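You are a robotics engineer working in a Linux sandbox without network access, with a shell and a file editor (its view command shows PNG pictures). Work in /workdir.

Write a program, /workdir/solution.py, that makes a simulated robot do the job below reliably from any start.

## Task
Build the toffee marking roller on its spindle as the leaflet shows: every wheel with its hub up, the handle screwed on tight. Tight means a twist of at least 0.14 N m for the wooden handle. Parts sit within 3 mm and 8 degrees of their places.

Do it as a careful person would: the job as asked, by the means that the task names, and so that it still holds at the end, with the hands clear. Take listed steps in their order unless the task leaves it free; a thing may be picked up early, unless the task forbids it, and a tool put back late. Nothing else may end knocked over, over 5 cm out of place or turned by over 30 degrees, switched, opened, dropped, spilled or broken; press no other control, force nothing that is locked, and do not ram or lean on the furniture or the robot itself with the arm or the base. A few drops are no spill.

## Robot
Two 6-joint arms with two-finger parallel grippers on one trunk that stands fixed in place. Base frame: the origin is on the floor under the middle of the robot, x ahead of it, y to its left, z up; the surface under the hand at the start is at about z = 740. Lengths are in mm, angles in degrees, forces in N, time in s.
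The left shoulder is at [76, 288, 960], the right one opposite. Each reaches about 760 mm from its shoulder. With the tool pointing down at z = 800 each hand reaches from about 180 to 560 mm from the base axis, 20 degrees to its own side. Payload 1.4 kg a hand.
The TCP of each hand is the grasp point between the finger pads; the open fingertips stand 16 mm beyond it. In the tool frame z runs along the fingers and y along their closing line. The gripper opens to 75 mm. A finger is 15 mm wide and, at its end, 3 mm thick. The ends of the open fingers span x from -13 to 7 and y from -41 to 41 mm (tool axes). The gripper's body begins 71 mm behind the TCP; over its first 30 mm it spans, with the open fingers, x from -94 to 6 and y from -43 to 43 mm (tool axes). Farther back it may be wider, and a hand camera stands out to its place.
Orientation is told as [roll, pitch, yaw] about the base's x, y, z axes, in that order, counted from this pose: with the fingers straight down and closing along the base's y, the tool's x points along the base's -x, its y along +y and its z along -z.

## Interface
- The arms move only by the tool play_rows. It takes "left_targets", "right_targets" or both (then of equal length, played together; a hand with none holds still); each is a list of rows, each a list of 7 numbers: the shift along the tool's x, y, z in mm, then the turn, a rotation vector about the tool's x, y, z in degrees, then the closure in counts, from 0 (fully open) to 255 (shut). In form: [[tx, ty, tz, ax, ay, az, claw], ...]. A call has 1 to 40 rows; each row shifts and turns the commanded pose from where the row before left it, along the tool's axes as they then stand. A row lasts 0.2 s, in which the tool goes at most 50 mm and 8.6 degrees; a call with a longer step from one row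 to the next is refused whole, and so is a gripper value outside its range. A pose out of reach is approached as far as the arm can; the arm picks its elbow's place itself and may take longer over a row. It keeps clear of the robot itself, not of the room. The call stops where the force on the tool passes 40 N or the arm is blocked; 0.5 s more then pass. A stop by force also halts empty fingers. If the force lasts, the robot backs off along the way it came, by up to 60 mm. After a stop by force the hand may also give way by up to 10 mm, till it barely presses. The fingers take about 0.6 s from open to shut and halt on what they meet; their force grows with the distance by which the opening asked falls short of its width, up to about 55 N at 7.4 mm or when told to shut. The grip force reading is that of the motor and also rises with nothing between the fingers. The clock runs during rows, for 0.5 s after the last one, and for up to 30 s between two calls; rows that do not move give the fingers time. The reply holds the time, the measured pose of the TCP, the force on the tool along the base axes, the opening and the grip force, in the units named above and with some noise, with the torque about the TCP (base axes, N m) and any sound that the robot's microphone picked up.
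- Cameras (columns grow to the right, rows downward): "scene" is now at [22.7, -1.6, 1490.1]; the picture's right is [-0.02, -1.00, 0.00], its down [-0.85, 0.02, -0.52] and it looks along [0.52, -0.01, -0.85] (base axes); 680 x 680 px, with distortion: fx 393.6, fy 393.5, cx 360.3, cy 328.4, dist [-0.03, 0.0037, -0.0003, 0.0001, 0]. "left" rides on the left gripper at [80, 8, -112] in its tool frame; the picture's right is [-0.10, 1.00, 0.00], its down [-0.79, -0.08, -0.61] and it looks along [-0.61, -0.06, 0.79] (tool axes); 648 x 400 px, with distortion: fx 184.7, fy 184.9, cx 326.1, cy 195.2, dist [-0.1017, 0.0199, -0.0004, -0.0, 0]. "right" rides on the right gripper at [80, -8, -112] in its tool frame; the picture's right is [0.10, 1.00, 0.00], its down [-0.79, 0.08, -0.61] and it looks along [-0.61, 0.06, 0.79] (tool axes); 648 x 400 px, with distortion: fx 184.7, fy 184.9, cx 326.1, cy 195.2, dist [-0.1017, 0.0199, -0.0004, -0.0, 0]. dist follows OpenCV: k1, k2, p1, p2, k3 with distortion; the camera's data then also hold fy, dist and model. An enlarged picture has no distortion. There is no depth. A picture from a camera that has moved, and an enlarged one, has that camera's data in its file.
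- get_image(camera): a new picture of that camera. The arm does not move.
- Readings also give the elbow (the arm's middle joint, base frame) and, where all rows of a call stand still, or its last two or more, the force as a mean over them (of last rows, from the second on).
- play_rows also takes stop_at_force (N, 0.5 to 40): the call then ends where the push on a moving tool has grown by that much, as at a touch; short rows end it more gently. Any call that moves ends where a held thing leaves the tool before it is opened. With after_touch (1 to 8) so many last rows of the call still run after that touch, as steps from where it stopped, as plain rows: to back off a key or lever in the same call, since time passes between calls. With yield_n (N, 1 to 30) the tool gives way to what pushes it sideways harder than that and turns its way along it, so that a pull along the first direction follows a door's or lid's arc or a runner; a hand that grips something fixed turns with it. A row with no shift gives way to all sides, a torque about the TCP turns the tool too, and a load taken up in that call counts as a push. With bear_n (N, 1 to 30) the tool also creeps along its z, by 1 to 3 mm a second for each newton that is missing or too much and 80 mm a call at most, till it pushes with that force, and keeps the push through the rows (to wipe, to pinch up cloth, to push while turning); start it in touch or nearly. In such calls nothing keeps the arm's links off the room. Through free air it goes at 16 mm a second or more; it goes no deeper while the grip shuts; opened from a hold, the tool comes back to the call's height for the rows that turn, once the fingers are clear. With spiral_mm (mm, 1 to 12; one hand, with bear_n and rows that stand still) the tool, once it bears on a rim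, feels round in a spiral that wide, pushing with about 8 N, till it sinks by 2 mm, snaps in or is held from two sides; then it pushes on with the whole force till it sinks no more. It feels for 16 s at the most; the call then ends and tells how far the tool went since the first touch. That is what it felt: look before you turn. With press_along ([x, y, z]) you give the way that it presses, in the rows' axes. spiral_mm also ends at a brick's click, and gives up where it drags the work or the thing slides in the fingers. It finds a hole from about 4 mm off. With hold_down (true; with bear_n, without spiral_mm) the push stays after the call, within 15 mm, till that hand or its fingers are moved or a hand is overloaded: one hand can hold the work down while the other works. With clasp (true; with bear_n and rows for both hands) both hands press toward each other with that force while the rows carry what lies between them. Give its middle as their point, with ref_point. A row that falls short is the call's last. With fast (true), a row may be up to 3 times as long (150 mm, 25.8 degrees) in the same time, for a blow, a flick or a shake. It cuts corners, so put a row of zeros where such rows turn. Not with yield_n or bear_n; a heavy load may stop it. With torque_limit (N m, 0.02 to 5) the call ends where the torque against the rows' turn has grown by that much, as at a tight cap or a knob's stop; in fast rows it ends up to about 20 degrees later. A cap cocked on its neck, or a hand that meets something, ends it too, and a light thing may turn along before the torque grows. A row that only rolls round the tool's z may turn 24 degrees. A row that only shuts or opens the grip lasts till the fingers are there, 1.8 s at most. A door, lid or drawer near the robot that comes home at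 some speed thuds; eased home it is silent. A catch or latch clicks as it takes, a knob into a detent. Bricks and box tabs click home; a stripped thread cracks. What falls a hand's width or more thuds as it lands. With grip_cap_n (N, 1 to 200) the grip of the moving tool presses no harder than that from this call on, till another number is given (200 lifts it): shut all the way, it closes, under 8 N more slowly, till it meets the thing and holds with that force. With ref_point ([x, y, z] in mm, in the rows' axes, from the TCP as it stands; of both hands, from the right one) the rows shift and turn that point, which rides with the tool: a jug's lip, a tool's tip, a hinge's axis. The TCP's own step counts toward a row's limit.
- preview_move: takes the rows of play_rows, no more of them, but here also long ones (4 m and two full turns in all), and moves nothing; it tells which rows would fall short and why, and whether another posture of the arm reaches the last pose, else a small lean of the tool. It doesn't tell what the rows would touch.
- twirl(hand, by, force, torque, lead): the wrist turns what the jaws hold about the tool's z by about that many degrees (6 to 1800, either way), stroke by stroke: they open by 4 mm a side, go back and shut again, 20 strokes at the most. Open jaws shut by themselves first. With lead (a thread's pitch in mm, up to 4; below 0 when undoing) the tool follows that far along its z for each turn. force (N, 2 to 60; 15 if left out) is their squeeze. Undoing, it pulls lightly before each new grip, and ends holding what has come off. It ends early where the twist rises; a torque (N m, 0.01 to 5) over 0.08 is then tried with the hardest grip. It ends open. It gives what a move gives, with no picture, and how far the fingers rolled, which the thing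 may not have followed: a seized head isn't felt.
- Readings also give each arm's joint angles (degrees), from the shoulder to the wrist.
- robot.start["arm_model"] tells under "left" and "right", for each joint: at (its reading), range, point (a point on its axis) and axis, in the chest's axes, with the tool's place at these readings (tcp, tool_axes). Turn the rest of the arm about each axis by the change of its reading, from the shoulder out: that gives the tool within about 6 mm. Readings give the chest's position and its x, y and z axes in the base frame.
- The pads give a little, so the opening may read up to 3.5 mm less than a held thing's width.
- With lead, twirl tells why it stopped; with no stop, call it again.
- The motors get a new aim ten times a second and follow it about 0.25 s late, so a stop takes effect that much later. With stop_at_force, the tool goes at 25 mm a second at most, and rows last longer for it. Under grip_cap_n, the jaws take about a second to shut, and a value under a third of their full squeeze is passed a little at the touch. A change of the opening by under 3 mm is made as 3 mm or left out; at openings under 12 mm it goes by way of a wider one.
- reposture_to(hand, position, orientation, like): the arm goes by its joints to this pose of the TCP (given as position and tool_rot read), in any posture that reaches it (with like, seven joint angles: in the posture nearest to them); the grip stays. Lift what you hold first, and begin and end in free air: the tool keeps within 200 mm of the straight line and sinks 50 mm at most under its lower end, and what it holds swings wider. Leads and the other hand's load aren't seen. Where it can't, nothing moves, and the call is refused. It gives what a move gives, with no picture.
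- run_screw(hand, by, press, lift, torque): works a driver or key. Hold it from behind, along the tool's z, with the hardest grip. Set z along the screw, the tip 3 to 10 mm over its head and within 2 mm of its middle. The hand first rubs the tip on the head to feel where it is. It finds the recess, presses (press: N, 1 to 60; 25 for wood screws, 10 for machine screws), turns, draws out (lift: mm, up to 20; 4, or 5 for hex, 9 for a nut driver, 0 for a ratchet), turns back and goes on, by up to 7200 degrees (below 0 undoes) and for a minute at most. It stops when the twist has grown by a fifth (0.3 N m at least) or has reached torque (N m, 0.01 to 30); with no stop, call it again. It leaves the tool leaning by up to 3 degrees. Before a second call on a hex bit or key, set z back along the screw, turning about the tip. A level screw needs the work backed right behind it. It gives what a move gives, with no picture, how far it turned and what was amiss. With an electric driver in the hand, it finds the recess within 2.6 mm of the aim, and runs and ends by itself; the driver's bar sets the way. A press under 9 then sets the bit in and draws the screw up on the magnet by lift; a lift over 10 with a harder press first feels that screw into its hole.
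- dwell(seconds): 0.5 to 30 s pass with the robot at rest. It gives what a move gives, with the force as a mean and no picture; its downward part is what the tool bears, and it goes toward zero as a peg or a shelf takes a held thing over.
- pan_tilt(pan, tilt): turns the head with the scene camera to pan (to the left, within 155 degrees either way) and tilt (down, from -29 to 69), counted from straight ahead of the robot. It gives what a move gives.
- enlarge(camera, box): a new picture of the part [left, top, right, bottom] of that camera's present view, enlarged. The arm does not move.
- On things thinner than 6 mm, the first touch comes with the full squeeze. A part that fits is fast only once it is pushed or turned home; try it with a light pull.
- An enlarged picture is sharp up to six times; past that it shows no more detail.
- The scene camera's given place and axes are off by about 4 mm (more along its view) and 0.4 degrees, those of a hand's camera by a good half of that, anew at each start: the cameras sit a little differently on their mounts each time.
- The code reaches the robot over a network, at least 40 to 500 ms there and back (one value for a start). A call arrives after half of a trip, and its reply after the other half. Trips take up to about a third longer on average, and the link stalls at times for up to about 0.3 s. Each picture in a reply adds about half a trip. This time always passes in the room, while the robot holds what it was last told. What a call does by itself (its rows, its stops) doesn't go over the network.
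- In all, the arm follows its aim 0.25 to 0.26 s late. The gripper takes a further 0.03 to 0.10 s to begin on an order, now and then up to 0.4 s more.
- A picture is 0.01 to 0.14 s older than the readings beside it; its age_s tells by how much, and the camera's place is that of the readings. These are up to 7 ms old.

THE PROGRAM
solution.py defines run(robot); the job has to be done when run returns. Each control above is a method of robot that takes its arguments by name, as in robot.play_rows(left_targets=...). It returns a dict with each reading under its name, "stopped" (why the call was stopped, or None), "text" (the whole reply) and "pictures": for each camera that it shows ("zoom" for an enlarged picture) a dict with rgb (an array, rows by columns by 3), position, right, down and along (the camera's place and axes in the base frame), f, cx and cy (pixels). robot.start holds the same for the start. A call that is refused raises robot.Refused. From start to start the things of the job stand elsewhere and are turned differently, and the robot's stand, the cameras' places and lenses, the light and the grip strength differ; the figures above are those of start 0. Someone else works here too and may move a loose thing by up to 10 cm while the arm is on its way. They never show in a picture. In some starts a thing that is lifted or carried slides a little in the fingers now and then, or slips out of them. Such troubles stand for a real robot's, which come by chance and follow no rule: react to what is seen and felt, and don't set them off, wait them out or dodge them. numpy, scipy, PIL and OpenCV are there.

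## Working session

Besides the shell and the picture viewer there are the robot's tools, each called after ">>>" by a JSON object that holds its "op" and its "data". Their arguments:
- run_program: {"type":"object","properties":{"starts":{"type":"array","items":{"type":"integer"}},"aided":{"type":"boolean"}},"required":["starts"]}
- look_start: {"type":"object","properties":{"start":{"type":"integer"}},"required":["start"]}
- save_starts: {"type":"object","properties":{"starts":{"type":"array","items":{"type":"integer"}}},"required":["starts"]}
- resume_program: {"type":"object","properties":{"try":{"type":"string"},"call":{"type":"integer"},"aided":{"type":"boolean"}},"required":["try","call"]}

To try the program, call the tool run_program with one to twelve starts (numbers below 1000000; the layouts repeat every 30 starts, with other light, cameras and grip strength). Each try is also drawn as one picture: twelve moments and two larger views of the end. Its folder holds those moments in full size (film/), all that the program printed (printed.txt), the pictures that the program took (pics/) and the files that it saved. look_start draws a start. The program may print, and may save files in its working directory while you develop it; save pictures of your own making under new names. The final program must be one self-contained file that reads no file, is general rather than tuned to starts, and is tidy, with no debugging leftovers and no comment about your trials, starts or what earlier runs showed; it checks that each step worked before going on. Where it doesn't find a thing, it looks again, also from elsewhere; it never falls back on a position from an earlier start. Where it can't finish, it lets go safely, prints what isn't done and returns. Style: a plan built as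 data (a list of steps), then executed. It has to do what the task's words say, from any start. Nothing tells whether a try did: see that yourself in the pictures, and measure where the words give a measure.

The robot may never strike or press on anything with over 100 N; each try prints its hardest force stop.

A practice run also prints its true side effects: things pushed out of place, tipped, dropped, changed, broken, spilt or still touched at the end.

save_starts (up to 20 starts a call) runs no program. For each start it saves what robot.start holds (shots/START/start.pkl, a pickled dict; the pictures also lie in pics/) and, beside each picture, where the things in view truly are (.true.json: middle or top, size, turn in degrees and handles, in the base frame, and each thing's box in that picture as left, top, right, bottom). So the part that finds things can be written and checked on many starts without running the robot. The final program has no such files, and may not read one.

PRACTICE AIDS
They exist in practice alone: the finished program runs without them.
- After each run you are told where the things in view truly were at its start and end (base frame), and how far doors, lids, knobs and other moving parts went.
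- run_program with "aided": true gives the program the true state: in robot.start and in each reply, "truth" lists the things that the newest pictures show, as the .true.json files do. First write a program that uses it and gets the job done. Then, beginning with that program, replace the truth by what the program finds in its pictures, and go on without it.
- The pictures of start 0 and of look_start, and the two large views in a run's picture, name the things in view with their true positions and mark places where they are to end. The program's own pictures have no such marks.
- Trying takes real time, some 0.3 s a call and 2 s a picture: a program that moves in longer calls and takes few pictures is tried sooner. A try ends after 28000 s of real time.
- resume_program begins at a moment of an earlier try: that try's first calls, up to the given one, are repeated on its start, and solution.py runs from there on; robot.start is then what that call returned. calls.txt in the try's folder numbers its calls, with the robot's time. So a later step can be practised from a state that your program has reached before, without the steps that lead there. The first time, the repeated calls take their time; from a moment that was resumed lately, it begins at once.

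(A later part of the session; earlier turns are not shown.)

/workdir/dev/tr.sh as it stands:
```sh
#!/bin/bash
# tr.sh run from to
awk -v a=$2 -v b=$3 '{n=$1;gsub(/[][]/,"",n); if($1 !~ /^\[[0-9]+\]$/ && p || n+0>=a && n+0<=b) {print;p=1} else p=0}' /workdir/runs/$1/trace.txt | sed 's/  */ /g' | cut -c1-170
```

```bash
cd /workdir/dev; ./tr.sh 021_start9 500 545; echo; ./tr.sh 021_start13 358 412 | grep -v "rod"; python3 - <<'E'
import pickle
for run,n in(('021_start8',191),('021_start3',521),('021_start5',526)):
    log=pickle.load(open(f'/workdir/runs/{run}/log.pkl','rb'));c,k,r,p=log[n-1]
    print(run,c,{a:len(b) for a,b in k.items()},{a:b for a,b in r.items() if 'reach' in a or 'angles' in a or a in('heard','stopped') or 'width' in a or 'position' in a})
E
```

```text
[501] settle True 3 [ 0.1 -0.2 1.2] [1.0, -0.7, -0.1]
[502] look handle 11 0.61 fit-pred [ 1.9 1.6 -3.2] corner-place [0.8 0. 3.2] 26.226414106011187
[504] picked 23.4 [47.7 0. 6.7] 90.4
[509] watcher ['right', 'left'] 88 -3 [-93.5 -2.6 60.5]
[510] side right handle [ 0.4 1.2 -1.1] score 0.69 seen 0.80
[510] side right rod [-0.6 0. 0. ] score 1.46 seen 1.00
[511] side left handle [3. 5. 0.9] score 0.65 seen 0.87
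[511] side left rod [-0.6 0. 0. ] score 0.70 seen 1.00
[511] aim [ 1.2 -3.6 0. ] foot-aim [ 0.1 2.8 17.2] tilt 91.0 TRUE [ 2. 0. 17.] 2
[514] settle True 2 [-0.7 -0.4 0.5] [-0.7, 0.3, 0.3]
[515] side right handle [ 0.5 0.4 -0.3] score 0.65 seen 0.79
[515] side right rod [-2. 0. 0.] score 1.64 seen 1.00
[516] side left handle [4.4 3.2 0.1] score 0.75 seen 0.86
[516] side left rod [3.4 0. 0. ] score 0.74 seen 1.00
[516] aim [ 2.6 -1.2 0. ] foot-aim [-2.1 -2.8 6.9] tilt 91.1 TRUE [-2. -3. 7.] 1
[521] settle True 5 [-0. 0.2 1.4] [-1.4, 0.1, -0.2]
[522] side right handle [ 0.1 -0.2 0. ] score 0.66 seen 0.82
[522] side right rod [-1.4 0. 0. ] score 1.59 seen 1.00
[523] side left handle [2.9 2.9 0.2] score 0.74 seen 0.86
[523] side left rod [3.4 0. 0. ] score 0.70 seen 1.00
[523] aim [1.5 0.4 0. ] foot-aim [ 1.1 -1.4 7.2] tilt 91.2 TRUE [ 1. -2. 7.] 2
[527] settle True 4 [ 0.6 -0.8 1.2] [-1.4, 0.1, 0.0]
[528] side right handle [0.3 0.4 0.1] score 0.67 seen 0.81
[528] side right rod [-0.8 0. 0. ] score 1.53 seen 1.00
[529] side left handle [2.5 3.2 0.2] score 0.72 seen 0.87
[529] side left rod [-0.6 0. 0. ] score 0.70 seen 1.00
[529] aim [ 1.3 -3.2 0. ] foot-aim [0.8 2.8 7.6] tilt 91.4 TRUE [ 0. -1. 7.] 2
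[533] settle True 4 [-0. 0.4 0.6] [-0.8, 0.1, -0.3]
[534] side right handle [ 0.1 -0.1 0.1] score 0.66 seen 0.80
[534] side right rod [-2.2 0. 0. ] score 1.70 seen 1.00
[535] side left handle [ 4.3 2.7 -0.3] score 0.75 seen 0.87
[535] side left rod [3.2 0. 0. ] score 0.68 seen 1.00
[535] aim [ 2.4 -1.2 0. ] foot-aim [-1. -1.6 6.5] tilt 91.1 TRUE [-1. -3. 6.] 1
[535] TROUBLE in engage the wooden handle did not line up with the rod
[535] TROUBLE the wooden handle did not line up with the rod
[535] get_clear left 74.6 [-93.7 -2.6 330.3] False
[536] get_clear right 23.4 [ 0.4 -10.8 322.2] True
[537] MOUNT handle
[538] watcher ['right', 'left'] 88 -3 [-93.7 -2.7 60.3]
[539] side right handle [0.3 0.2 0.1] score 0.66 seen 0.80
[539] side right rod [-2.2 0. 0. ] score 1.43 seen 1.00
[540] side left handle [4.2 2.5 0.1] score 0.74 seen 0.88
[540] side left rod [3.6 0. 0. ] score 0.75 seen 1.00
[540] aim [ 2.5 -0.8 0. ] foot-aim [-2.7 -2.9 18.2] tilt 91.2 TRUE [-2. -3. 17.] 1
[544] settle True 3 [ 0.4 -0.8 -0.9] [-0.8, -0.3, -0.8]
[545] side right handle [ 0.5 0.1 -0.1] score 0.64 seen 0.79
[545] side right rod [-1.2 0. 0. ] score 1.56 seen 1.00

[358] side left wheel [1.8 0.1 0.4] score 0.62 seen 0.93
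[358] seated True
[358] DONE wheel 464.6
[358] MOUNT red
[358] pick red 6 [ 316.4 -250.5 740. ] left az -65 tilt 45 lean 0 along 0 merit 44
[362] not right red 0.04
[362] TROUBLE in look_at the long red spacer is no longer where it was
[362] TROUBLE the long red spacer is no longer where it was
[362] get_clear left 36.6 [-165.7 -292.7 57.2] False
[363] get_clear right 75.1 [-53.2 -76.5 332.3] False
[367] scan scene [] missing ['red']
[368] scan scene ['handle 5~', 'red 11', 'collar 10'] missing []
[368] MOUNT red
[368] pick red 11 [ 261.2 -238.6 740. ] left az -86 tilt 45 lean 0 along 0 merit 43
[372] look red 11 0.62 fit-pred [-2.5 0.2 6.6] corner-place [ 1.3 3.4 39.4] 
[374] look red 11 0.74 fit-pred [-2. 2.7 3.8] corner-place [ 1.4 1.1 15.5] 
[378] settle True 4 [ 0. -1. 1.4] [0.4, 0.3, 0.9]
[381] settle True 3 [-0.6 0.1 1.5] [0.2, 0.8, 0.4]
[382] look red 11 0.72 fit-pred [-0.6 2. 3.6] corner-place [-0.4 0.1 2.7] 
[384] picked 22.9 [ 7.9 0. 17.8] 44.5
[389] watcher ['left', 'right'] -31 60 [-53.6 -76.6 62.2]
[390] side left red [-0.4 2.3 0.4] score 0.78 seen 0.62
[391] side right red [-0.4 1.9 -0.4] score 0.82 seen 0.53
[391] aim [2.6 1.4 0. ] foot-aim [-4.3 -1. 25.4] tilt 44.8 TRUE [-4. -1. 25.] 0
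[395] settle True 3 [-0.3 -1. 0.7] [-0.9, 0.1, -0.5]
[396] side left red [-0.5 0. -0. ] score 0.78 seen 0.61
[397] side right red [-0.3 -0.5 0.2] score 0.78 seen 0.52
[397] aim [3. 1.6 0. ] foot-aim [-0.7 -1.2 6.7] tilt 44.7 TRUE [-1. -1. 6.] 0
[399] settle True 2 [-0.8 -1.6 0.4] [1.1, -0.1, 1.4]
[400] side left red [-0.6 0.2 0.1] score 0.77 seen 0.61
[401] side right red [-0.1 -0.4 -0.1] score 0.84 seen 0.51
[401] aim [2.9 1.3 0. ] foot-aim [-0.7 -1.3 6.6] tilt 44.8 TRUE [-1. -1. 6.] 0
[403] settle True 2 [-0.5 -0.8 0.6] [2.0, -0.6, 1.2]
[404] side left red [-0.5 -0.1 -0.1] score 0.77 seen 0.62
[405] side right red [-0.2 -0.8 0.1] score 0.83 seen 0.51
[405] aim [3. 1.6 0. ] foot-aim [-0.6 -1.1 6.5] tilt 44.7 TRUE [-1. -1. 6.] 0
[407] settle True 2 [-0.7 -1.3 0.3] [-0.6, 1.5, 0.0]
[408] side left red [-0.7 0.2 0.1] score 0.77 seen 0.63
[409] side right red [-0.1 -0.5 -0.1] score 0.85 seen 0.50
[409] aim [3. 1.4 0. ] foot-aim [-0.7 -1.1 6.4] tilt 44.8 TRUE [-1. -1. 6.] 0
[409] get_clear left 22.9 [ -3.5 3.7 292.1] True
[410] get_clear right 75.1 [-53.5 -76.7 332.2] False
[411] MOUNT red
021_start8 play_rows {'left_targets': 26} {'stopped': None, 'left_position': [560.3, -134.8, 809.9], 'left_width': 36.6, 'left_joint angles': [45.5, 67.2, 0.0, 53.9, 6.6, 107.4, -2.9], 'left hand out of reach, approached as far as the arm can': 'row 20 (row 20: the arm would meet the other arm; short by 23.0 mm and 7.0 degrees)', 'right_position': [423.3, -21.2, 1082.5], 'right_width': 74.7, 'right_joint angles': [29.3, 0.5, 0.0, 102.1, 16.3, 62.8, -15.8], 'chest position': [-0.2, 0.1, 959.9]}Traceback (most recent call last):
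  File "<stdin>", line 4, in <module>
TypeError: object of type 'int' has no len()
```

```bash
cd /workdir; ls; wc -l src/*; cat dev/mk.py; cat dev/x0.py
```

```text
__pycache__
dev
pics
runs
shots
solution.py
src
start0
  131 src/a_geometry.py
  242 src/b_camera.py
  159 src/c_estimate.py
   88 src/d_things.py
  213 src/e_finding.py
  271 src/f_motion.py
  182 src/g_bench.py
  226 src/h_choosing.py
  447 src/i_builder.py
   63 src/j_main.py
 2022 total
"""usage: mk.py [extra files] -> dev/lib.py (library) and solution.py (library + extras)"""
import sys,glob
src=[open(f).read().rstrip('\n')+'\n' for f in sorted(glob.glob('/workdir/src/[a-z]_*.py'))]
lib='\n\n'.join(src)
open('/workdir/dev/lib.py','w').write(lib)
open('/workdir/solution.py','w').write(lib+''.join('\n\n'+open('/workdir/dev/'+f).read() for f in sys.argv[1:]))
import pickle,time as _time,traceback,sys as _sys
np.set_printoptions(precision=1,suppress=True,linewidth=200)
LOG=[];NPIC=[0];TRUTH=[None];_out=open('trace.txt','w');EV=[]
def T(*a): print(f'[{len(LOG)}]',*a,file=_out,flush=True)
_call=Link.call
def _logged(self,control,**k):
    r=_call(self,control,**k)
    LOG.append((control,k,{a:b for a,b in r.items() if a not in('pictures','text')},list(r.get('pictures',{}))))
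    if r.get('pictures'): TRUTH[0]=r.get('truth')
    if r.get('stopped') or 'heard' in r or 'out of reach' in r['text']: T('   !!',control,r.get('stopped'),r.get('heard'),[a for a in r if 'reach' in a])
    return r
Link.call=_logged
def save():
    pickle.dump(LOG,open('log.pkl','wb'));pickle.dump(EV,open('ev.pkl','wb'))
def _wrap(owner,name,after=None,before=None):
    f=owner[name] if isinstance(owner,dict) else getattr(owner,name)
    def g(*a,**k):
        if before: before(*a,**k)
        try: r=f(*a,**k)
        except Trouble as e:
            if not hasattr(e,'told'): e.told=1;T('  TROUBLE in',name,e)
            raise
        if after: after(r,*a,**k)
        return r
    if isinstance(owner,dict): owner[name]=g
    else: setattr(owner,name,g)
def _near(kind,P):
    c=[t for t in TRUTH[0] or [] if kind in t['name'] and 'leaflet' not in t['name']]
    return min(c,key=lambda t:norm(np.array(t['centre'])-P)) if c else None
def _vs(v): return dict(n=len(LOG),camera=v.camera,position=v.position,axes=v.axes)
def _scr(s): return [(x.points,a,o,g) for x,a,o,g in s]
_G=globals();LAST={}
def _side(r,view,shape,axes,origin,ra,ru,screens,*_):
    nm=[k for k,v in SHAPES.items() if v is shape] or ['rod'];EV.append(('side',_vs(view),nm[0],axes,origin,ra,ru,_scr(screens),r.values,r.score))
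    T('      side',view.camera,nm[0],r.values,f'score {r.score:.2f} seen {r.seen:.2f}')
_wrap(_G,'fit_from_side',_side)
_wrap(_G,'find_rod',lambda r,v,tip,s:_side(Fit(np.array([r[0],0,0]),r[1],1,0),v,UPPER_ROD,EYE,tip,8,0,s))
def _lr(r,view,find,screens):
    if not r: T('    not right',find.kind,f'{find.score:.2f}')
    EV.append(('look',_vs(view),find.kind,find.place,find.yaw,_scr(screens),find.score));LAST['look']=find
_wrap(_G,'looks_right',_lr)
_wrap(_G,'fit_stand',lambda r,v,g,*a:T('  stand',v.camera,f'{r[0]:.2f}',r[1][1],turn_of(r[1][0])))
_wrap(Bench,'take_bearings',lambda r,*a:T('  bearings',r))
_wrap(Bench,'scan',lambda r,s,cam,*a:T('  scan',cam,[p.name+('' if p.yaw is None else '~') for p in r],'missing',s.missing()))
_wrap(Builder,'learn_fingers',lambda r,s,a:T('  fingers',a.hand,r,s.estimate.get((a.hand,'camera'))))
_wrap(Builder,'look_at',lambda r,s,a,p:T('    look',p.name,f"{LAST['look'].score:.2f}",'fit-pred',LAST['look'].place-LAST['pl'],'corner-place',a.point(CORNER)-s.bench.place(p),p.yaw or ''),lambda s,a,p:LAST.update(pl=s.bench.place(p)))
_wrap(Builder,'pick',lambda r,s,p,g:T('    picked',s.arms[g.hand].opening,s.arms[g.hand].hold.foot,round(s.arms[g.hand].hold.tilt,1)),lambda s,p,g:T('  pick',p.name,s.bench.place(p),g.hand,f'az {g.azimuth:.0f} tilt {g.tilt} lean {g.lean} along {g.along:.0f} merit {g.merit:.0f}'))
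_wrap(Builder,'set_down',None,lambda s,a,**k:T('  set down',k))
_wrap(Chooser,'setting_down',lambda r,*a:T('    spot',r))
_wrap(Builder,'seen_on_spindle',lambda r,*a,**k:T('    seated',r))
_wrap(Builder,'get_clear',None,lambda s,a:T('  get_clear',a.hand,a.opening,a.tool[0]-s.bench.stand,bool(a.hold)))
def _aim(r,s,a,cams):
    h=a.hold;ax,foot=h.part_pose(a.tool);t=_near(h.kind,foot);sp=_near('spindle',s.bench.tip)
    T('    aim',r-s.bench.tip,'foot-aim',foot-r,'tilt',round(h.tilt,1),*(('TRUE',np.array(t['centre'])-(*sp['centre'][:2],1010+HEIGHT[h.kind]/2),t['tilt']) if t and sp else()))
_wrap(Builder,'find_aim',_aim)
_wrap(Arm,'settle',lambda r,a,pose,off,*x,**k:T('      settle',r,len(LOG)-LAST['n'],a.point(off)-pose[0]-pose[1]@off,a.link.reading[a.hand+'_ft_force']),lambda *a,**k:LAST.update(n=len(LOG)))
_wrap(Builder,'post_watcher',lambda r,s,a,az:T('    watcher',r,round(az),round(azimuth_of(s.other(a).tool)),s.other(a).tool[0]-s.bench.tip))
_wrap(Builder,'mount',lambda r,s,k:T('  DONE',k,s.link.reading['time']),lambda s,k:T('MOUNT',k))
for _n in('go','park','engage','slide_on','screw_on','calibrate','fetch','landed','recover','withdraw'): _wrap(Builder,_n)

def attempt(skill,*a):
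    try: skill(*a)
    except Exception as e:
        if not isinstance(e,Trouble): T(traceback.format_exc());print('BUG',repr(e))
        else: T('TROUBLE',e);print(f'[{len(LOG)}]',str(e)[:110])
        save();return False
    save();return True
```

```bash
cd /workdir/src; cat a_geometry.py b_camera.py c_estimate.py d_things.py
```

```text
"""Builds the toffee marking roller on its spindle.

Lengths are in mm and angles in degrees, in the robot's base frame unless said otherwise.
"""
import itertools
import math
from dataclasses import dataclass, field, replace

import cv2
import numpy as np
from scipy.spatial import ConvexHull
from scipy.spatial.distance import cdist
from scipy.spatial.transform import Rotation

# ---------------------------------------------------------------------------------------------
# Geometry and kinematics
# ---------------------------------------------------------------------------------------------

TABLE = 740.0
EYE = np.eye(3)
UP = EYE[2]
SIDE = {"left": 1, "right": -1}
TOOL_DOWN = np.diag([-1.0, 1.0, -1.0])
UPPER_ARM, FOREARM = 264.0, math.hypot(245, 60)
FOREARM_BEND = math.degrees(math.atan2(60, 245))
JOINT_LOW = np.array([-148, -88, FOREARM_BEND, -88, 2, -118.0])
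JOINT_HIGH = np.array([173, 118, 175, 88, 178, 118.0])
CORNER = np.array([6.0, 0, 15.7])  # between the fingertips' corners on the camera side, tool axes

norm = np.linalg.norm


def cos_sin(angle):
    return math.cos(math.radians(angle)), math.sin(math.radians(angle))


def rot_x(angle):
    c, s = cos_sin(angle)
    return np.array([[1, 0, 0], [0, c, -s], [0, s, c]])


def rot_y(angle):
    c, s = cos_sin(angle)
    return np.array([[c, 0, s], [0, 1, 0], [-s, 0, c]])


def rot_z(angle):
    c, s = cos_sin(angle)
    return np.array([[c, -s, 0], [s, c, 0], [0, 0, 1]])


def turn(vector):
    return cv2.Rodrigues(np.radians(np.asarray(vector, float)))[0]


def turn_of(axes):
    return Rotation.from_matrix(axes).as_rotvec(degrees=True)


def heading(vector):
    return math.degrees(math.atan2(vector[1], vector[0]))


def wrap(angle):
    return (angle + 180) % 360 - 180


def tool_axes(azimuth, tilt):
    """Fingers leaning by tilt from straight down towards azimuth, closing level, camera below."""
    return rot_z(azimuth) @ rot_y(-tilt) @ TOOL_DOWN


def shoulder(hand):
    return np.array([60.0, 300.0 * SIDE[hand], 960.0])


def chain(hand, q):
    """TCP, tool axes, and a point on each joint's axis with that axis."""
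    mirror = -SIDE[hand]
    base = rot_z(mirror * q[0])
    upper = base @ rot_y(q[1])
    fore = upper @ rot_y(q[2] - 90)
    wrist = fore @ rot_y(q[3] - 90)
    hand_axes = wrist @ rot_x(mirror * (90 - q[4])) @ rot_z(-mirror * q[5])
    links = [shoulder(hand), 20 * base[:, 0], UPPER_ARM * upper[:, 2], fore @ (245, 0, 60),
             -74 * wrist[:, 2], hand_axes @ (-44, 0, -166.3)]
    points = np.cumsum(links, axis=0)
    axes = [mirror * UP, *[base[:, 1]] * 3, -mirror * wrist[:, 0], -mirror * hand_axes[:, 2]]
    return points[5], hand_axes @ TOOL_DOWN, points[[0, 1, 2, 3, 4, 4]], np.array(axes)


def forward(hand, q):
    return chain(hand, q)[:2]


def inverse(hand, tcp, axes):
    """Joint angles for a tool pose, or None where it is too far."""
    mirror = -SIDE[hand]
    wrist = tcp + axes @ (-44, 0, -166.3) - shoulder(hand)
    swing = heading(wrist)
    local = rot_z(-swing) @ axes @ TOOL_DOWN
    pitch = heading((local[2, 2], local[0, 2]))
    rest = rot_y(-pitch) @ local
    c, s = cos_sin(pitch)
    out, up = math.hypot(wrist[0], wrist[1]) - 20 + 74 * s, wrist[2] + 74 * c
    cosine = (out ** 2 + up ** 2 - UPPER_ARM ** 2 - FOREARM ** 2) / (2 * UPPER_ARM * FOREARM)
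    if abs(cosine) > 1.02:
        return None
    bend = math.degrees(math.acos(np.clip(cosine, -1, 1)))
    c, s = cos_sin(bend)
    lift = heading((up, out)) - heading((UPPER_ARM + FOREARM * c, FOREARM * s))
    elbow = bend + FOREARM_BEND
    return np.array([mirror * swing, lift, elbow, pitch + 180 - lift - elbow,
                     90 - mirror * heading((rest[2, 2], -rest[1, 2])),
                     -mirror * heading((rest[0, 0], -rest[0, 1]))])


def margin(q):
    """Degrees to the nearest joint limit."""
    return -99.0 if q is None else min((q - JOINT_LOW).min(), (JOINT_HIGH - q).min())


def gravity_load(hand, q):
    """Rough torque of the arm's own weight on each joint (N m)."""
    tcp, axes, points, joint_axes = chain(hand, q)
    places = np.array([(points[1] + points[2]) / 2, (points[2] + points[3]) / 2, points[4],
                       tcp + axes @ (-30, 0, -110)])
    masses = np.array([1.0, 0.9, 0.5, 0.9]) * (np.arange(6)[:, None] <= (1, 2, 3, 5))
    lever = masses @ places - masses.sum(1, keepdims=True) * points
    return 0.00981 * (lever[:, 0] * joint_axes[:, 1] - lever[:, 1] * joint_axes[:, 0])

# ---------------------------------------------------------------------------------------------
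# Pictures and outline fitting
# ---------------------------------------------------------------------------------------------


class View:
    """A picture with its camera; the axes' columns are right, down and along."""

    def __init__(self, camera, picture):
        self.camera, self.rgb = camera, np.asarray(picture["rgb"])
        self.position = np.array(picture["position"], float)
        axes = np.array([picture[key] for key in ("right", "down", "along")], float).T
        self.axes = turn(turn_of(axes))
        self.given = self.position, self.axes
        self.focal = np.array([picture["f"], picture.get("fy", picture["f"])], float)
        self.centre = np.array([picture["cx"], picture["cy"]], float)
        self.radial = np.array(picture.get("dist", (0, 0)), float)[:2]
        self.size = np.array(self.rgb.shape[1::-1])
        self.joints = self.tool = self.tensor = self.noise = None

    def stretch(self, flat):
        square = (flat ** 2).sum(-1, keepdims=True).clip(0, 4)
        return 1 + self.radial[0] * square + self.radial[1] * square ** 2

    def project(self, points, pose=None):
        position, axes = pose or (self.position, self.axes)
        local = (np.asarray(points, float) - position) @ axes
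        flat = local[..., :2] / np.maximum(local[..., 2:], 1.0)
        return flat * self.stretch(flat) * self.focal + self.centre

    def ray(self, pixels):
        flat = bent = (np.asarray(pixels, float) - self.centre) / self.focal
        for _ in range(12):
            flat = bent / self.stretch(flat)
        return np.concatenate([flat, np.ones_like(flat[..., :1])], -1) @ self.axes.T

    def at_height(self, pixels, z):
        ray = self.ray(pixels)
        return self.position + ray * (z - self.position[2]) / np.minimum(ray[..., 2:], -1e-3)

    def inside(self, pixels, border=3):
        return ((pixels > border) & (pixels < self.size - 1 - border)).all(-1)

    def scale(self, point):
        """Pixels per mm at a point."""
        return self.focal[0] / max((point - self.position) @ self.axes[:, 2], 1.0)

    def cover(self, screens):
        """The mask of what the screens hide."""
        mask = np.zeros(self.rgb.shape[:2], np.uint8)
        for solid, axes, origin, grow in screens:
            hull = cv2.convexHull(self.project(solid.points @ axes.T + origin).clip(-9000, 9000).round().astype(np.int32))
            cv2.fillConvexPoly(mask, hull, 1)
            cv2.polylines(mask, [hull], True, 1, 1 + round(2 * grow * min(self.scale(origin), 10)))
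        return mask > 0

    def contrast(self, pixels, normals):
        """Strength of edges across the normals at the pixels (points by trials by 2)."""
        if self.tensor is None:
            smooth = cv2.GaussianBlur(self.rgb.astype(np.float32), (0, 0), 1.0)
            gx, gy = cv2.Sobel(smooth, -1, 1, 0) / 8, cv2.Sobel(smooth, -1, 0, 1) / 8
            self.tensor = np.dstack([(gx * gx).mean(2), (gx * gy).mean(2), (gy * gy).mean(2)])
            self.noise = math.sqrt(np.percentile(self.tensor[..., 0] + self.tensor[..., 2], 30))
        t = cv2.remap(self.tensor, pixels.astype(np.float32), None, cv2.INTER_CUBIC)
        nx, ny = normals[:, :1], normals[:, 1:]
        across = t[..., 0] * nx * nx + 2 * t[..., 1] * nx * ny + t[..., 2] * ny * ny
        return np.sqrt(np.maximum(2.5 * across - 1.5 * (t[..., 0] + t[..., 2]), 0))

    def trust(self, contrast):
        return contrast ** 2 / (contrast ** 2 + max(2.5, 3 * self.noise) ** 2)

    def slide(self, pixels, normals, reach):
        """The shift of an outline that lays it best on edges."""
        every = max(1, len(pixels) // 90)
        pixels, normals, best = pixels[::every], normals[::every], np.zeros(2)
        for span, step in ((reach, 1.0 if reach < 25 else 2.0), (2, 0.5)):
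            line = np.arange(-span, span + step / 2, step)
            shifts = best + np.stack(np.meshgrid(line, line), -1).reshape(-1, 2)
            strength = self.contrast(pixels[:, None] + shifts, normals)
            best = shifts[self.trust(strength).mean(0).argmax()]
        return best

    def snap(self, pixels, normals, reach):
        """Distance along each normal to the edge nearby, and the trust in it."""
        steps = np.arange(-reach, reach + 0.01, 0.5)
        strength = self.contrast(pixels[:, None] + steps[:, None] * normals[:, None], normals)
        middle = strength[:, 1:-1]
        peak = (middle >= strength[:, :-2]) & (middle > strength[:, 2:])
        merit = np.sqrt(middle) * self.trust(middle) * peak / (1 + 2 * (steps[1:-1] / reach) ** 2)
        row, column = np.arange(len(pixels)), merit.argmax(1)
        before, at, after = (strength[row, column + k] for k in range(3))
        offset = steps[column + 1] + 0.25 * (before - after) / np.minimum(before - 2 * at + after, -1e-6)
        found = peak[row, column]
        return np.where(found, offset, 0), self.trust(at) * found


def circle(radius, z, count=36):
    angles = np.arange(count) * 2 * np.pi / count
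    return np.c_[radius * np.cos(angles), radius * np.sin(angles), np.full(count, z)]


class Solid:
    """A convex body."""

    def __init__(self, *point_sets):
        self.points = np.vstack(point_sets).astype(float)
        self.planes = np.unique(ConvexHull(self.points).equations.round(5), axis=0)

    def hides(self, points, eye, grow):
        normals, offsets = self.planes[:, :3], self.planes[:, 3]
        rate = (eye - points) @ normals.T
        crossing = (grow - points @ normals.T - offsets) / np.where(abs(rate) < 1e-9, 1e-9, rate)
        enter = np.where(rate < 0, crossing, 0).max(1).clip(0)
        return enter < np.where(rate >= 0, crossing, 1).min(1).clip(None, 1)


def lathe(*profile):
    return Solid(*[circle(radius, z) for radius, z in profile])


def cuboid(xs, ys, zs):
    return Solid(list(itertools.product(xs, ys, zs)))


@dataclass
class Shape:
    """Convex solids; rims are circles (radius, z, facing up or down, is a hole) on their faces."""
    solids: list
    rims: list = field(default_factory=list)

    def __post_init__(self):
        self.points = np.vstack([solid.points for solid in self.solids])

    def outline(self, view, axes, origin, screens=()):
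        """Points on the edges in sight (own frame), their picture normals, and the share in sight."""
        def pixels(points):
            return view.project(points @ axes.T + origin)

        eye = axes.T @ (view.position - origin)
        starts, ends = [], []
        for solid in self.solids:
            hull = cv2.convexHull(pixels(solid.points).astype(np.float32), returnPoints=False)
            starts.append(solid.points[hull[:, 0]])
            ends.append(np.roll(starts[-1], -1, 0))
        for radius, z, facing, hole in self.rims:
            if (eye[2] - z) * facing > 0.1 * norm(eye):
                ring = circle(radius, z)
                keep = hole | (ring[:, :2] @ eye[:2] > radius ** 2)
                starts.append(ring[keep])
                ends.append(np.roll(ring, -1, 0)[keep])
        starts, ends = np.vstack(starts), np.vstack(ends)
        along = pixels(ends) - pixels(starts)
        length = norm(along, axis=1) + 1e-9
        total = np.r_[0, np.cumsum(length)]
        marks = np.arange(0.5, total[-1], np.clip(total[-1] / 80, 1.5, max(4, total[-1] / 500)))
        piece = np.searchsorted(total, marks) - 1
        points = starts[piece] + (ends - starts)[piece] * ((marks - total[piece]) / length[piece])[:, None]
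        normals = along[piece, ::-1] * (1, -1) / length[piece, None]
        own = ~np.any([solid.hides(points, eye, -0.25) for solid in self.solids], axis=0)
        seen = own & view.inside(pixels(points))
        placed = points @ axes.T + origin
        for solid, its_axes, its_origin, grow in screens:
            seen &= ~solid.hides((placed - its_origin) @ its_axes, (view.position - its_origin) @ its_axes, grow)
        return points[seen], normals[seen], seen.sum() / max(1, own.sum())

    def screens(self, axes, origin, grow=1.0):
        return [(solid, axes, origin, grow) for solid in self.solids]


@dataclass
class Fit:
    """Fitted parameters, the share of the outline on edges and the share of it in sight."""
    values: np.ndarray
    score: float
    seen: float
    spread: np.ndarray


def fit_outline(views, shape, place, sigma, values=None, screens=(), reaches=(5, 3, 2, 2)):
    """Fits place(values) -> (axes, origin) to the edges in the views; sigma is the prior about 0."""
    sigma = np.array(sigma, float)
    values = np.zeros(len(sigma)) if values is None else np.array(values, float)
    for reach in reaches:
        poses = [place(values + step) for step in np.vstack([0 * sigma, 0.05 * np.eye(len(sigma))])]
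        slopes, offsets, trusts, seen = [], [], [], 0
        for view in views:
            points, normals, share = shape.outline(view, *poses[0], screens)
            if len(points) >= 6:
                pixels = np.array([view.project(points @ axes.T + origin) for axes, origin in poses])
                offset, trust = view.snap(pixels[0], normals, reach)
                slopes.append(((pixels[1:] - pixels[0]) * normals).sum(2).T / 0.05)
                offsets.append(offset)
                trusts.append(trust)
                seen = max(seen, share)
        if not slopes:
            return Fit(values, 0.0, 0.0, sigma)
        slope, offset, trust = np.vstack(slopes), np.concatenate(offsets), np.concatenate(trusts)
        step = 0 * sigma
        for _ in range(5):
            weight = trust / (1 + ((offset - slope @ step) / (0.3 * reach)) ** 2) / 1.5 ** 2
            normal = slope.T @ (slope * weight[:, None]) + np.diag(sigma ** -2)
            step = np.linalg.solve(normal, slope.T @ (weight * offset) - values / sigma ** 2)
        values = values + step
    score = np.mean(trust * np.exp(-0.5 * ((offset - slope @ step) / 1.2) ** 2))
    return Fit(values, score, seen, np.sqrt(np.diag(np.linalg.inv(normal))))


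def locate(view, shape, axes, origin, reach, screens=(), depth=0.01):
    """Looks for a shape within reach (mm) of a pose; the fit's values are its origin.

    Depth is how far it may be off along the line of sight.
    """
    sight = (origin - view.position) / norm(origin - view.position)
    frame = np.c_[view.axes[:, :2], sight]
    points, normals, _ = shape.outline(view, axes, origin, screens)
    if len(points) < 6:
        return Fit(origin, 0.0, 0.0, np.full(3, reach))
    scale = view.scale(origin)
    shift = view.slide(view.project(points @ axes.T + origin), normals, reach * scale) / scale
    fit = fit_outline([view], shape, lambda x: (axes, origin + frame @ x), (50, 50, depth), [*shift, 0],
                      screens, (5, 3, 2, 2) if scale > 2.5 else (3, 2, 2))
    fit.values = origin + frame @ fit.values
    return fit


def grid_around(centre, reach_x, reach_y, step):
    """Points on a level grid, rows by columns by 3."""
    xs, ys = (np.arange(-reach, reach + step / 2, step) for reach in (reach_x, reach_y))
    return np.stack(np.meshgrid(xs, ys, [0.0], indexing="ij"), -1)[:, :, 0] + centre


def sweep(view, shape, axes, grid, screens=()):
    """The share of a shape's outline that lies on edges, with its origin at each point of a grid."""
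    points, normals, _ = shape.outline(view, axes, grid.mean((0, 1)), screens)
    every = max(1, len(points) // 50)
    votes = [view.trust(view.contrast(view.project(grid + axes @ point), normal[None]))
             for point, normal in zip(points[::every], normals[::every])]
    return np.mean(votes or [0 * grid[..., 0]], axis=0)


def peak(scores):
    return np.unravel_index(scores.argmax(), scores.shape)
# ---------------------------------------------------------------------------------------------
# Self-calibration: one Kalman filter over the errors of arms and cameras and the places of things
# ---------------------------------------------------------------------------------------------

SAG = np.array([0, 0.03, 0.23, 0.4, 0.3, 0.3])  # degrees per N m that the readings miss
SAG_SPREAD = np.array([0.001, 0.08, 0.12, 0.2, 0.3, 0.3])
BACKLASH = np.array([0.1, 0.06, 0.06, 0.1, 0.15, 0.15])


def pose_of(reading, hand):
    roll, pitch, yaw = reading[hand + "_tool_rot"]
    return np.array(reading[hand + "_position"], float), rot_z(yaw) @ rot_y(pitch) @ rot_x(roll) @ TOOL_DOWN


@dataclass
class Sighting:
    """A point seen at a pixel: above the named place at a height, or fixed in the tool's axes."""
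    name: object
    offset: np.ndarray
    pixel: np.ndarray
    sigma: float


class Estimate:
    def __init__(self, start):
        self.mean, self.cov, self.slots, self.mounts = np.zeros(0), np.zeros((0, 0)), {}, {}
        self.add("scene", np.zeros(6), [0.3] * 3 + [3, 3, 4.5])
        for hand in SIDE:
            tcp, axes = pose_of(start, hand)
            view = View(hand, start["pictures"][hand])
            self.mounts[hand] = (view.position - tcp) @ axes, axes.T @ view.axes
            self.add((hand, "camera"), np.zeros(6), [0.25] * 3 + [2.2, 2.2, 4])
            self.add((hand, "zero"), np.zeros(6), [1.5] * 6)
            self.add((hand, "sag"), SAG, SAG_SPREAD)
            self.add((hand, "play"), np.zeros(6), BACKLASH)

    def add(self, name, mean, sigma):
        """Adds unknowns, or forgets what was known of them."""
        if name not in self.slots:
            self.slots[name] = slice(len(self.mean), len(self.mean) + len(mean))
            self.mean, self.cov = np.pad(self.mean, (0, len(mean))), np.pad(self.cov, (0, len(mean)))
        slot = self.slots[name]
        self.cov[slot, :] = self.cov[:, slot] = 0
        self.mean[slot], self.cov[slot, slot] = mean, np.diag(np.square(sigma))

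    def get(self, name, state=None):
        return (self.mean if state is None else state)[self.slots[name]]

    def place(self, name, height=0.0):
        return np.array([*self.get(name), TABLE + height])

    def joint_error(self, hand, q, state=None):
        return self.get((hand, "zero"), state) + self.get((hand, "sag"), state) * gravity_load(hand, q)

    def tool(self, hand, q):
        """The true tool pose at a reading of the joints."""
        return forward(hand, q + self.joint_error(hand, q))

    def reading_for(self, hand, q):
        """The reading at which the joints truly stand at q."""
        return q - self.joint_error(hand, q - self.joint_error(hand, q))

    def view(self, camera, picture):
        """A picture with its camera's pose corrected."""
        view = View(camera, picture)
        if camera in SIDE:
            offset, mount = self.mounts[camera]
            axes = view.axes @ mount.T
            view.joints = inverse(camera, view.position - axes @ offset, axes)
            self.add((camera, "play"), np.zeros(6), BACKLASH)
        self.correct(view)
        return view

    def poses(self, view, state=None):
        """The poses of the view's camera and of the tool that carries it."""
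        if view.camera == "scene":
            error, (position, axes) = self.get("scene", state), view.given
            return (position + axes @ error[3:], axes @ turn(error[:3])), None
        hand, error = view.camera, self.get((view.camera, "camera"), state)
        q = view.joints + self.joint_error(hand, view.joints, state) + self.get((hand, "play"), state)
        (tcp, axes), (offset, mount) = forward(hand, q), self.mounts[hand]
        return (tcp + axes @ (offset + mount @ error[3:]), axes @ mount @ turn(error[:3])), (tcp, axes)

    def correct(self, view):
        (view.position, view.axes), view.tool = self.poses(view)

    def predict(self, view, sightings, state):
        """Pixels of the sightings' points, and their slopes with respect to the state."""
        def pixels(trial):
            camera, tool = self.poses(view, trial)
            return view.project([tool[0] + tool[1] @ s.offset if s.name == "tool"
                                 else np.array([*self.get(s.name, trial), TABLE]) + s.offset
                                 for s in sightings], camera).ravel()

        names = {s.name for s in sightings} - {"tool"}
        names |= {name for name in self.slots if view.camera in (name, name[0])}
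        expected = pixels(state)
        slopes = np.zeros((len(expected), len(state)))
        for name in names:
            for index in range(len(state))[self.slots[name]]:
                trial = state.copy()
                trial[index] += 1e-3
                slopes[:, index] = (pixels(trial) - expected) / 1e-3
        return expected, slopes

    def learn(self, view, sightings):
        """Takes in sightings, leaving out those that do not agree; gives the ones it kept."""
        while sightings:
            seen = np.concatenate([s.pixel for s in sightings])
            noise = np.repeat([s.sigma ** 2 for s in sightings], 2)
            state = self.mean
            for _ in range(3):
                expected, slopes = self.predict(view, sightings, state)
                surprise = seen - expected + slopes @ (state - self.mean)
                weight = np.linalg.inv(slopes @ self.cov @ slopes.T + np.diag(noise))
                gain = self.cov @ slopes.T @ weight
                state = self.mean + gain @ surprise
            misfit = ((weight @ surprise) ** 2 / np.diag(weight)).reshape(-1, 2).sum(1)
            if misfit.max() < 20:
                cov = self.cov - gain @ slopes @ self.cov
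                self.mean, self.cov = state, (cov + cov.T) / 2
                self.correct(view)
                break
            sightings = [s for s, value in zip(sightings, misfit) if value < misfit.max()]
        return sightings

    def match(self, view, options):
        """The largest agreeing choice of one sighting from each list of options."""
        options = [choices for choices in options if choices]
        if not options:
            return []
        expected, slopes = self.predict(view, [choices[0] for choices in options], self.mean)
        expected, prior = expected.reshape(-1, 2), slopes @ self.cov @ slopes.T
        pairs = [(index, s) for index, choices in enumerate(options) for s in choices]

        def grow(index, sighting):
            mean, cov, chosen, merit = expected.copy(), prior.copy(), {}, 0.0

            def spread(i, s):
                return cov[2 * i:2 * i + 2, 2 * i:2 * i + 2] + s.sigma ** 2 * np.eye(2)

            def misfit(i, s):
                return (s.pixel - mean[i]) @ np.linalg.solve(spread(i, s), s.pixel - mean[i])

            while misfit(index, sighting) < 20:
                merit += 25 - misfit(index, sighting)
                chosen[index] = sighting
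                columns = cov[:, 2 * index:2 * index + 2]
                gain = columns @ np.linalg.inv(spread(index, sighting))
                mean += (gain @ (sighting.pixel - mean[index])).reshape(-1, 2)
                cov -= gain @ columns.T
                rest = [pair for pair in pairs if pair[0] not in chosen]
                if not rest:
                    break
                index, sighting = min(rest, key=lambda pair: misfit(*pair))
            return merit, list(chosen.values())

        return max((grow(*pair) for pair in pairs), key=lambda result: result[0])[1]

# ---------------------------------------------------------------------------------------------
# The things of the job and how they look
# ---------------------------------------------------------------------------------------------

HEIGHT = {"wheel": 14, "red": 26, "blue": 14, "collar": 11, "handle": 82}
RADIUS = {"wheel": 29, "red": 12, "blue": 12, "collar": 16, "handle": 14}
FLANGE, TIP = 94.0, 270.0  # of the spindle, above the table
PITCH = 1.54  # of its thread, as the near side of it appears
TABLE_TOP = np.array([(-240, -425), (460, 425)])  # its corners, from the spindle


def ring(kind):
    radius, height = RADIUS[kind], HEIGHT[kind]
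    return Shape([lathe((radius, 0), (radius, height))],
                 [(radius, height, 1, False), (5.8, height, 1, True), (radius, 0, -1, False), (5.8, 0, -1, True)])


def rounded_square(half, fillet, z):
    corners = circle(fillet, z, 16) @ rot_z(11.25).T
    return corners + np.sign(corners) * (half - fillet, half - fillet, 0)


SHAPES = {
    "wheel": Shape([lathe((28.7, 1), (28.7, 3)), lathe((12, 3), (12, 14))],
                   [(12, 14, 1, False), (5.8, 14, 1, True), (5.8, 0, -1, True)]),
    "red": ring("red"),
    "blue": ring("blue"),
    "collar": ring("collar"),
    "handle": Shape([lathe((11, 0), (11, 18)), Solid(rounded_square(12, 4, 18), rounded_square(12, 4, 82))],
                    [(11, 0, -1, False), (5.2, 0, -1, True)]),
}
ROD = lathe((5, FLANGE), (5, TIP - 1.2), (3.8, TIP))
UPPER_ROD = Shape([lathe((5, -150), (5, -1.2), (3.8, 0))])  # from its tip
STAND = Shape([cuboid((-35, 35), (-35, 35), (0, 58.5)), cuboid((-12, 12), (-57.5, 57.5), (0, 4.5)),
               cuboid((-11.5, 11.5), (-11.5, 11.5), (58, 88)), lathe((16, 87.5), (16, FLANGE)), ROD],
              [(16, FLANGE, 1, False)])
SHEET = Shape([cuboid((0, 1), (-210, 210), (5, 302))])
PANELS = [((120 - 80 * column, 200 - 80 * column), (185 - 86.5 * row, 271.5 - 86.5 * row))
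          for row in range(2) for column in range(5)]
LEAFLET = Shape(SHEET.solids + [cuboid((-1, 0), ys, zs) for ys, zs in PANELS[::2]])
LEAFLET_LEAN = rot_y(29)


def resting_pose(kind, place, yaw):
    """Axes and foot of a part at a place on the table: upright, or lying with its top towards yaw."""
    if yaw is None:
        return EYE, place
    axes = rot_z(yaw) @ rot_y(90)
    return axes, place + UP * min(RADIUS[kind], 12) - axes[:, 2] * HEIGHT[kind] / 2


def colour_masks(rgb):
    """Masks of the coloured materials, balanced on the bright greys of the picture."""
    image = rgb.astype(np.float32) + 1
    grey, top = image.mean(2), image.max(2)
    pale = (grey > np.percentile(grey, 45)) & (image.min(2) > 0.65 * top) & (top < 250)
    white = np.median(image[pale], axis=0) if pale.any() else np.full(3, 180, np.float32)
    hue, saturation, value = cv2.split(cv2.cvtColor(cv2.GaussianBlur(image / white, (0, 0), 0.7), cv2.COLOR_RGB2HSV))
    vivid = (saturation > 0.33) & (saturation * value > 0.08)
    return {"wheel": vivid & (hue > 35) & (hue < 62), "handle": vivid & (hue > 15) & (hue <= 35),
            "red": vivid & ((hue < 12) | (hue > 335)), "blue": vivid & (hue > 195) & (hue < 240)}


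def centre_and_area(pixels):
    moments = cv2.moments(cv2.convexHull(pixels.astype(np.float32)))
    area = max(moments["m00"], 1e-6)
    return np.array([moments["m10"], moments["m01"]]) / area, area


def blobs(mask, least=12):
    """Centre and area of each patch of a mask."""
    mask = cv2.morphologyEx(mask.astype(np.uint8), cv2.MORPH_CLOSE, np.ones((3, 3)))
    contours = cv2.findContours(mask, cv2.RETR_EXTERNAL, cv2.CHAIN_APPROX_NONE)[0]
    return [centre_and_area(np.vstack([contour[:, 0] + step for step in ((.5, 0), (-.5, 0), (0, .5), (0, -.5))]))
            for contour in contours if cv2.contourArea(contour) >= least]


def finger(side, opening):
    """The tip and the root of a finger, in tool axes."""
    def section(z, far, thickness):
        return [(x, side * (opening / 2 + y), z) for x in (6, far) for y in (0.26, thickness)]

    return (Solid(section(15.7, -6, 3.0), section(-8, -25, 7.2)),
            Solid(section(-7, -25, 7.2), section(-50, -62, 32)))


def finger_screens(tool, opening, grow=1.0):
    return [(solid, tool[1], tool[0], grow) for side in (-1, 1) for solid in finger(side, opening)]
```

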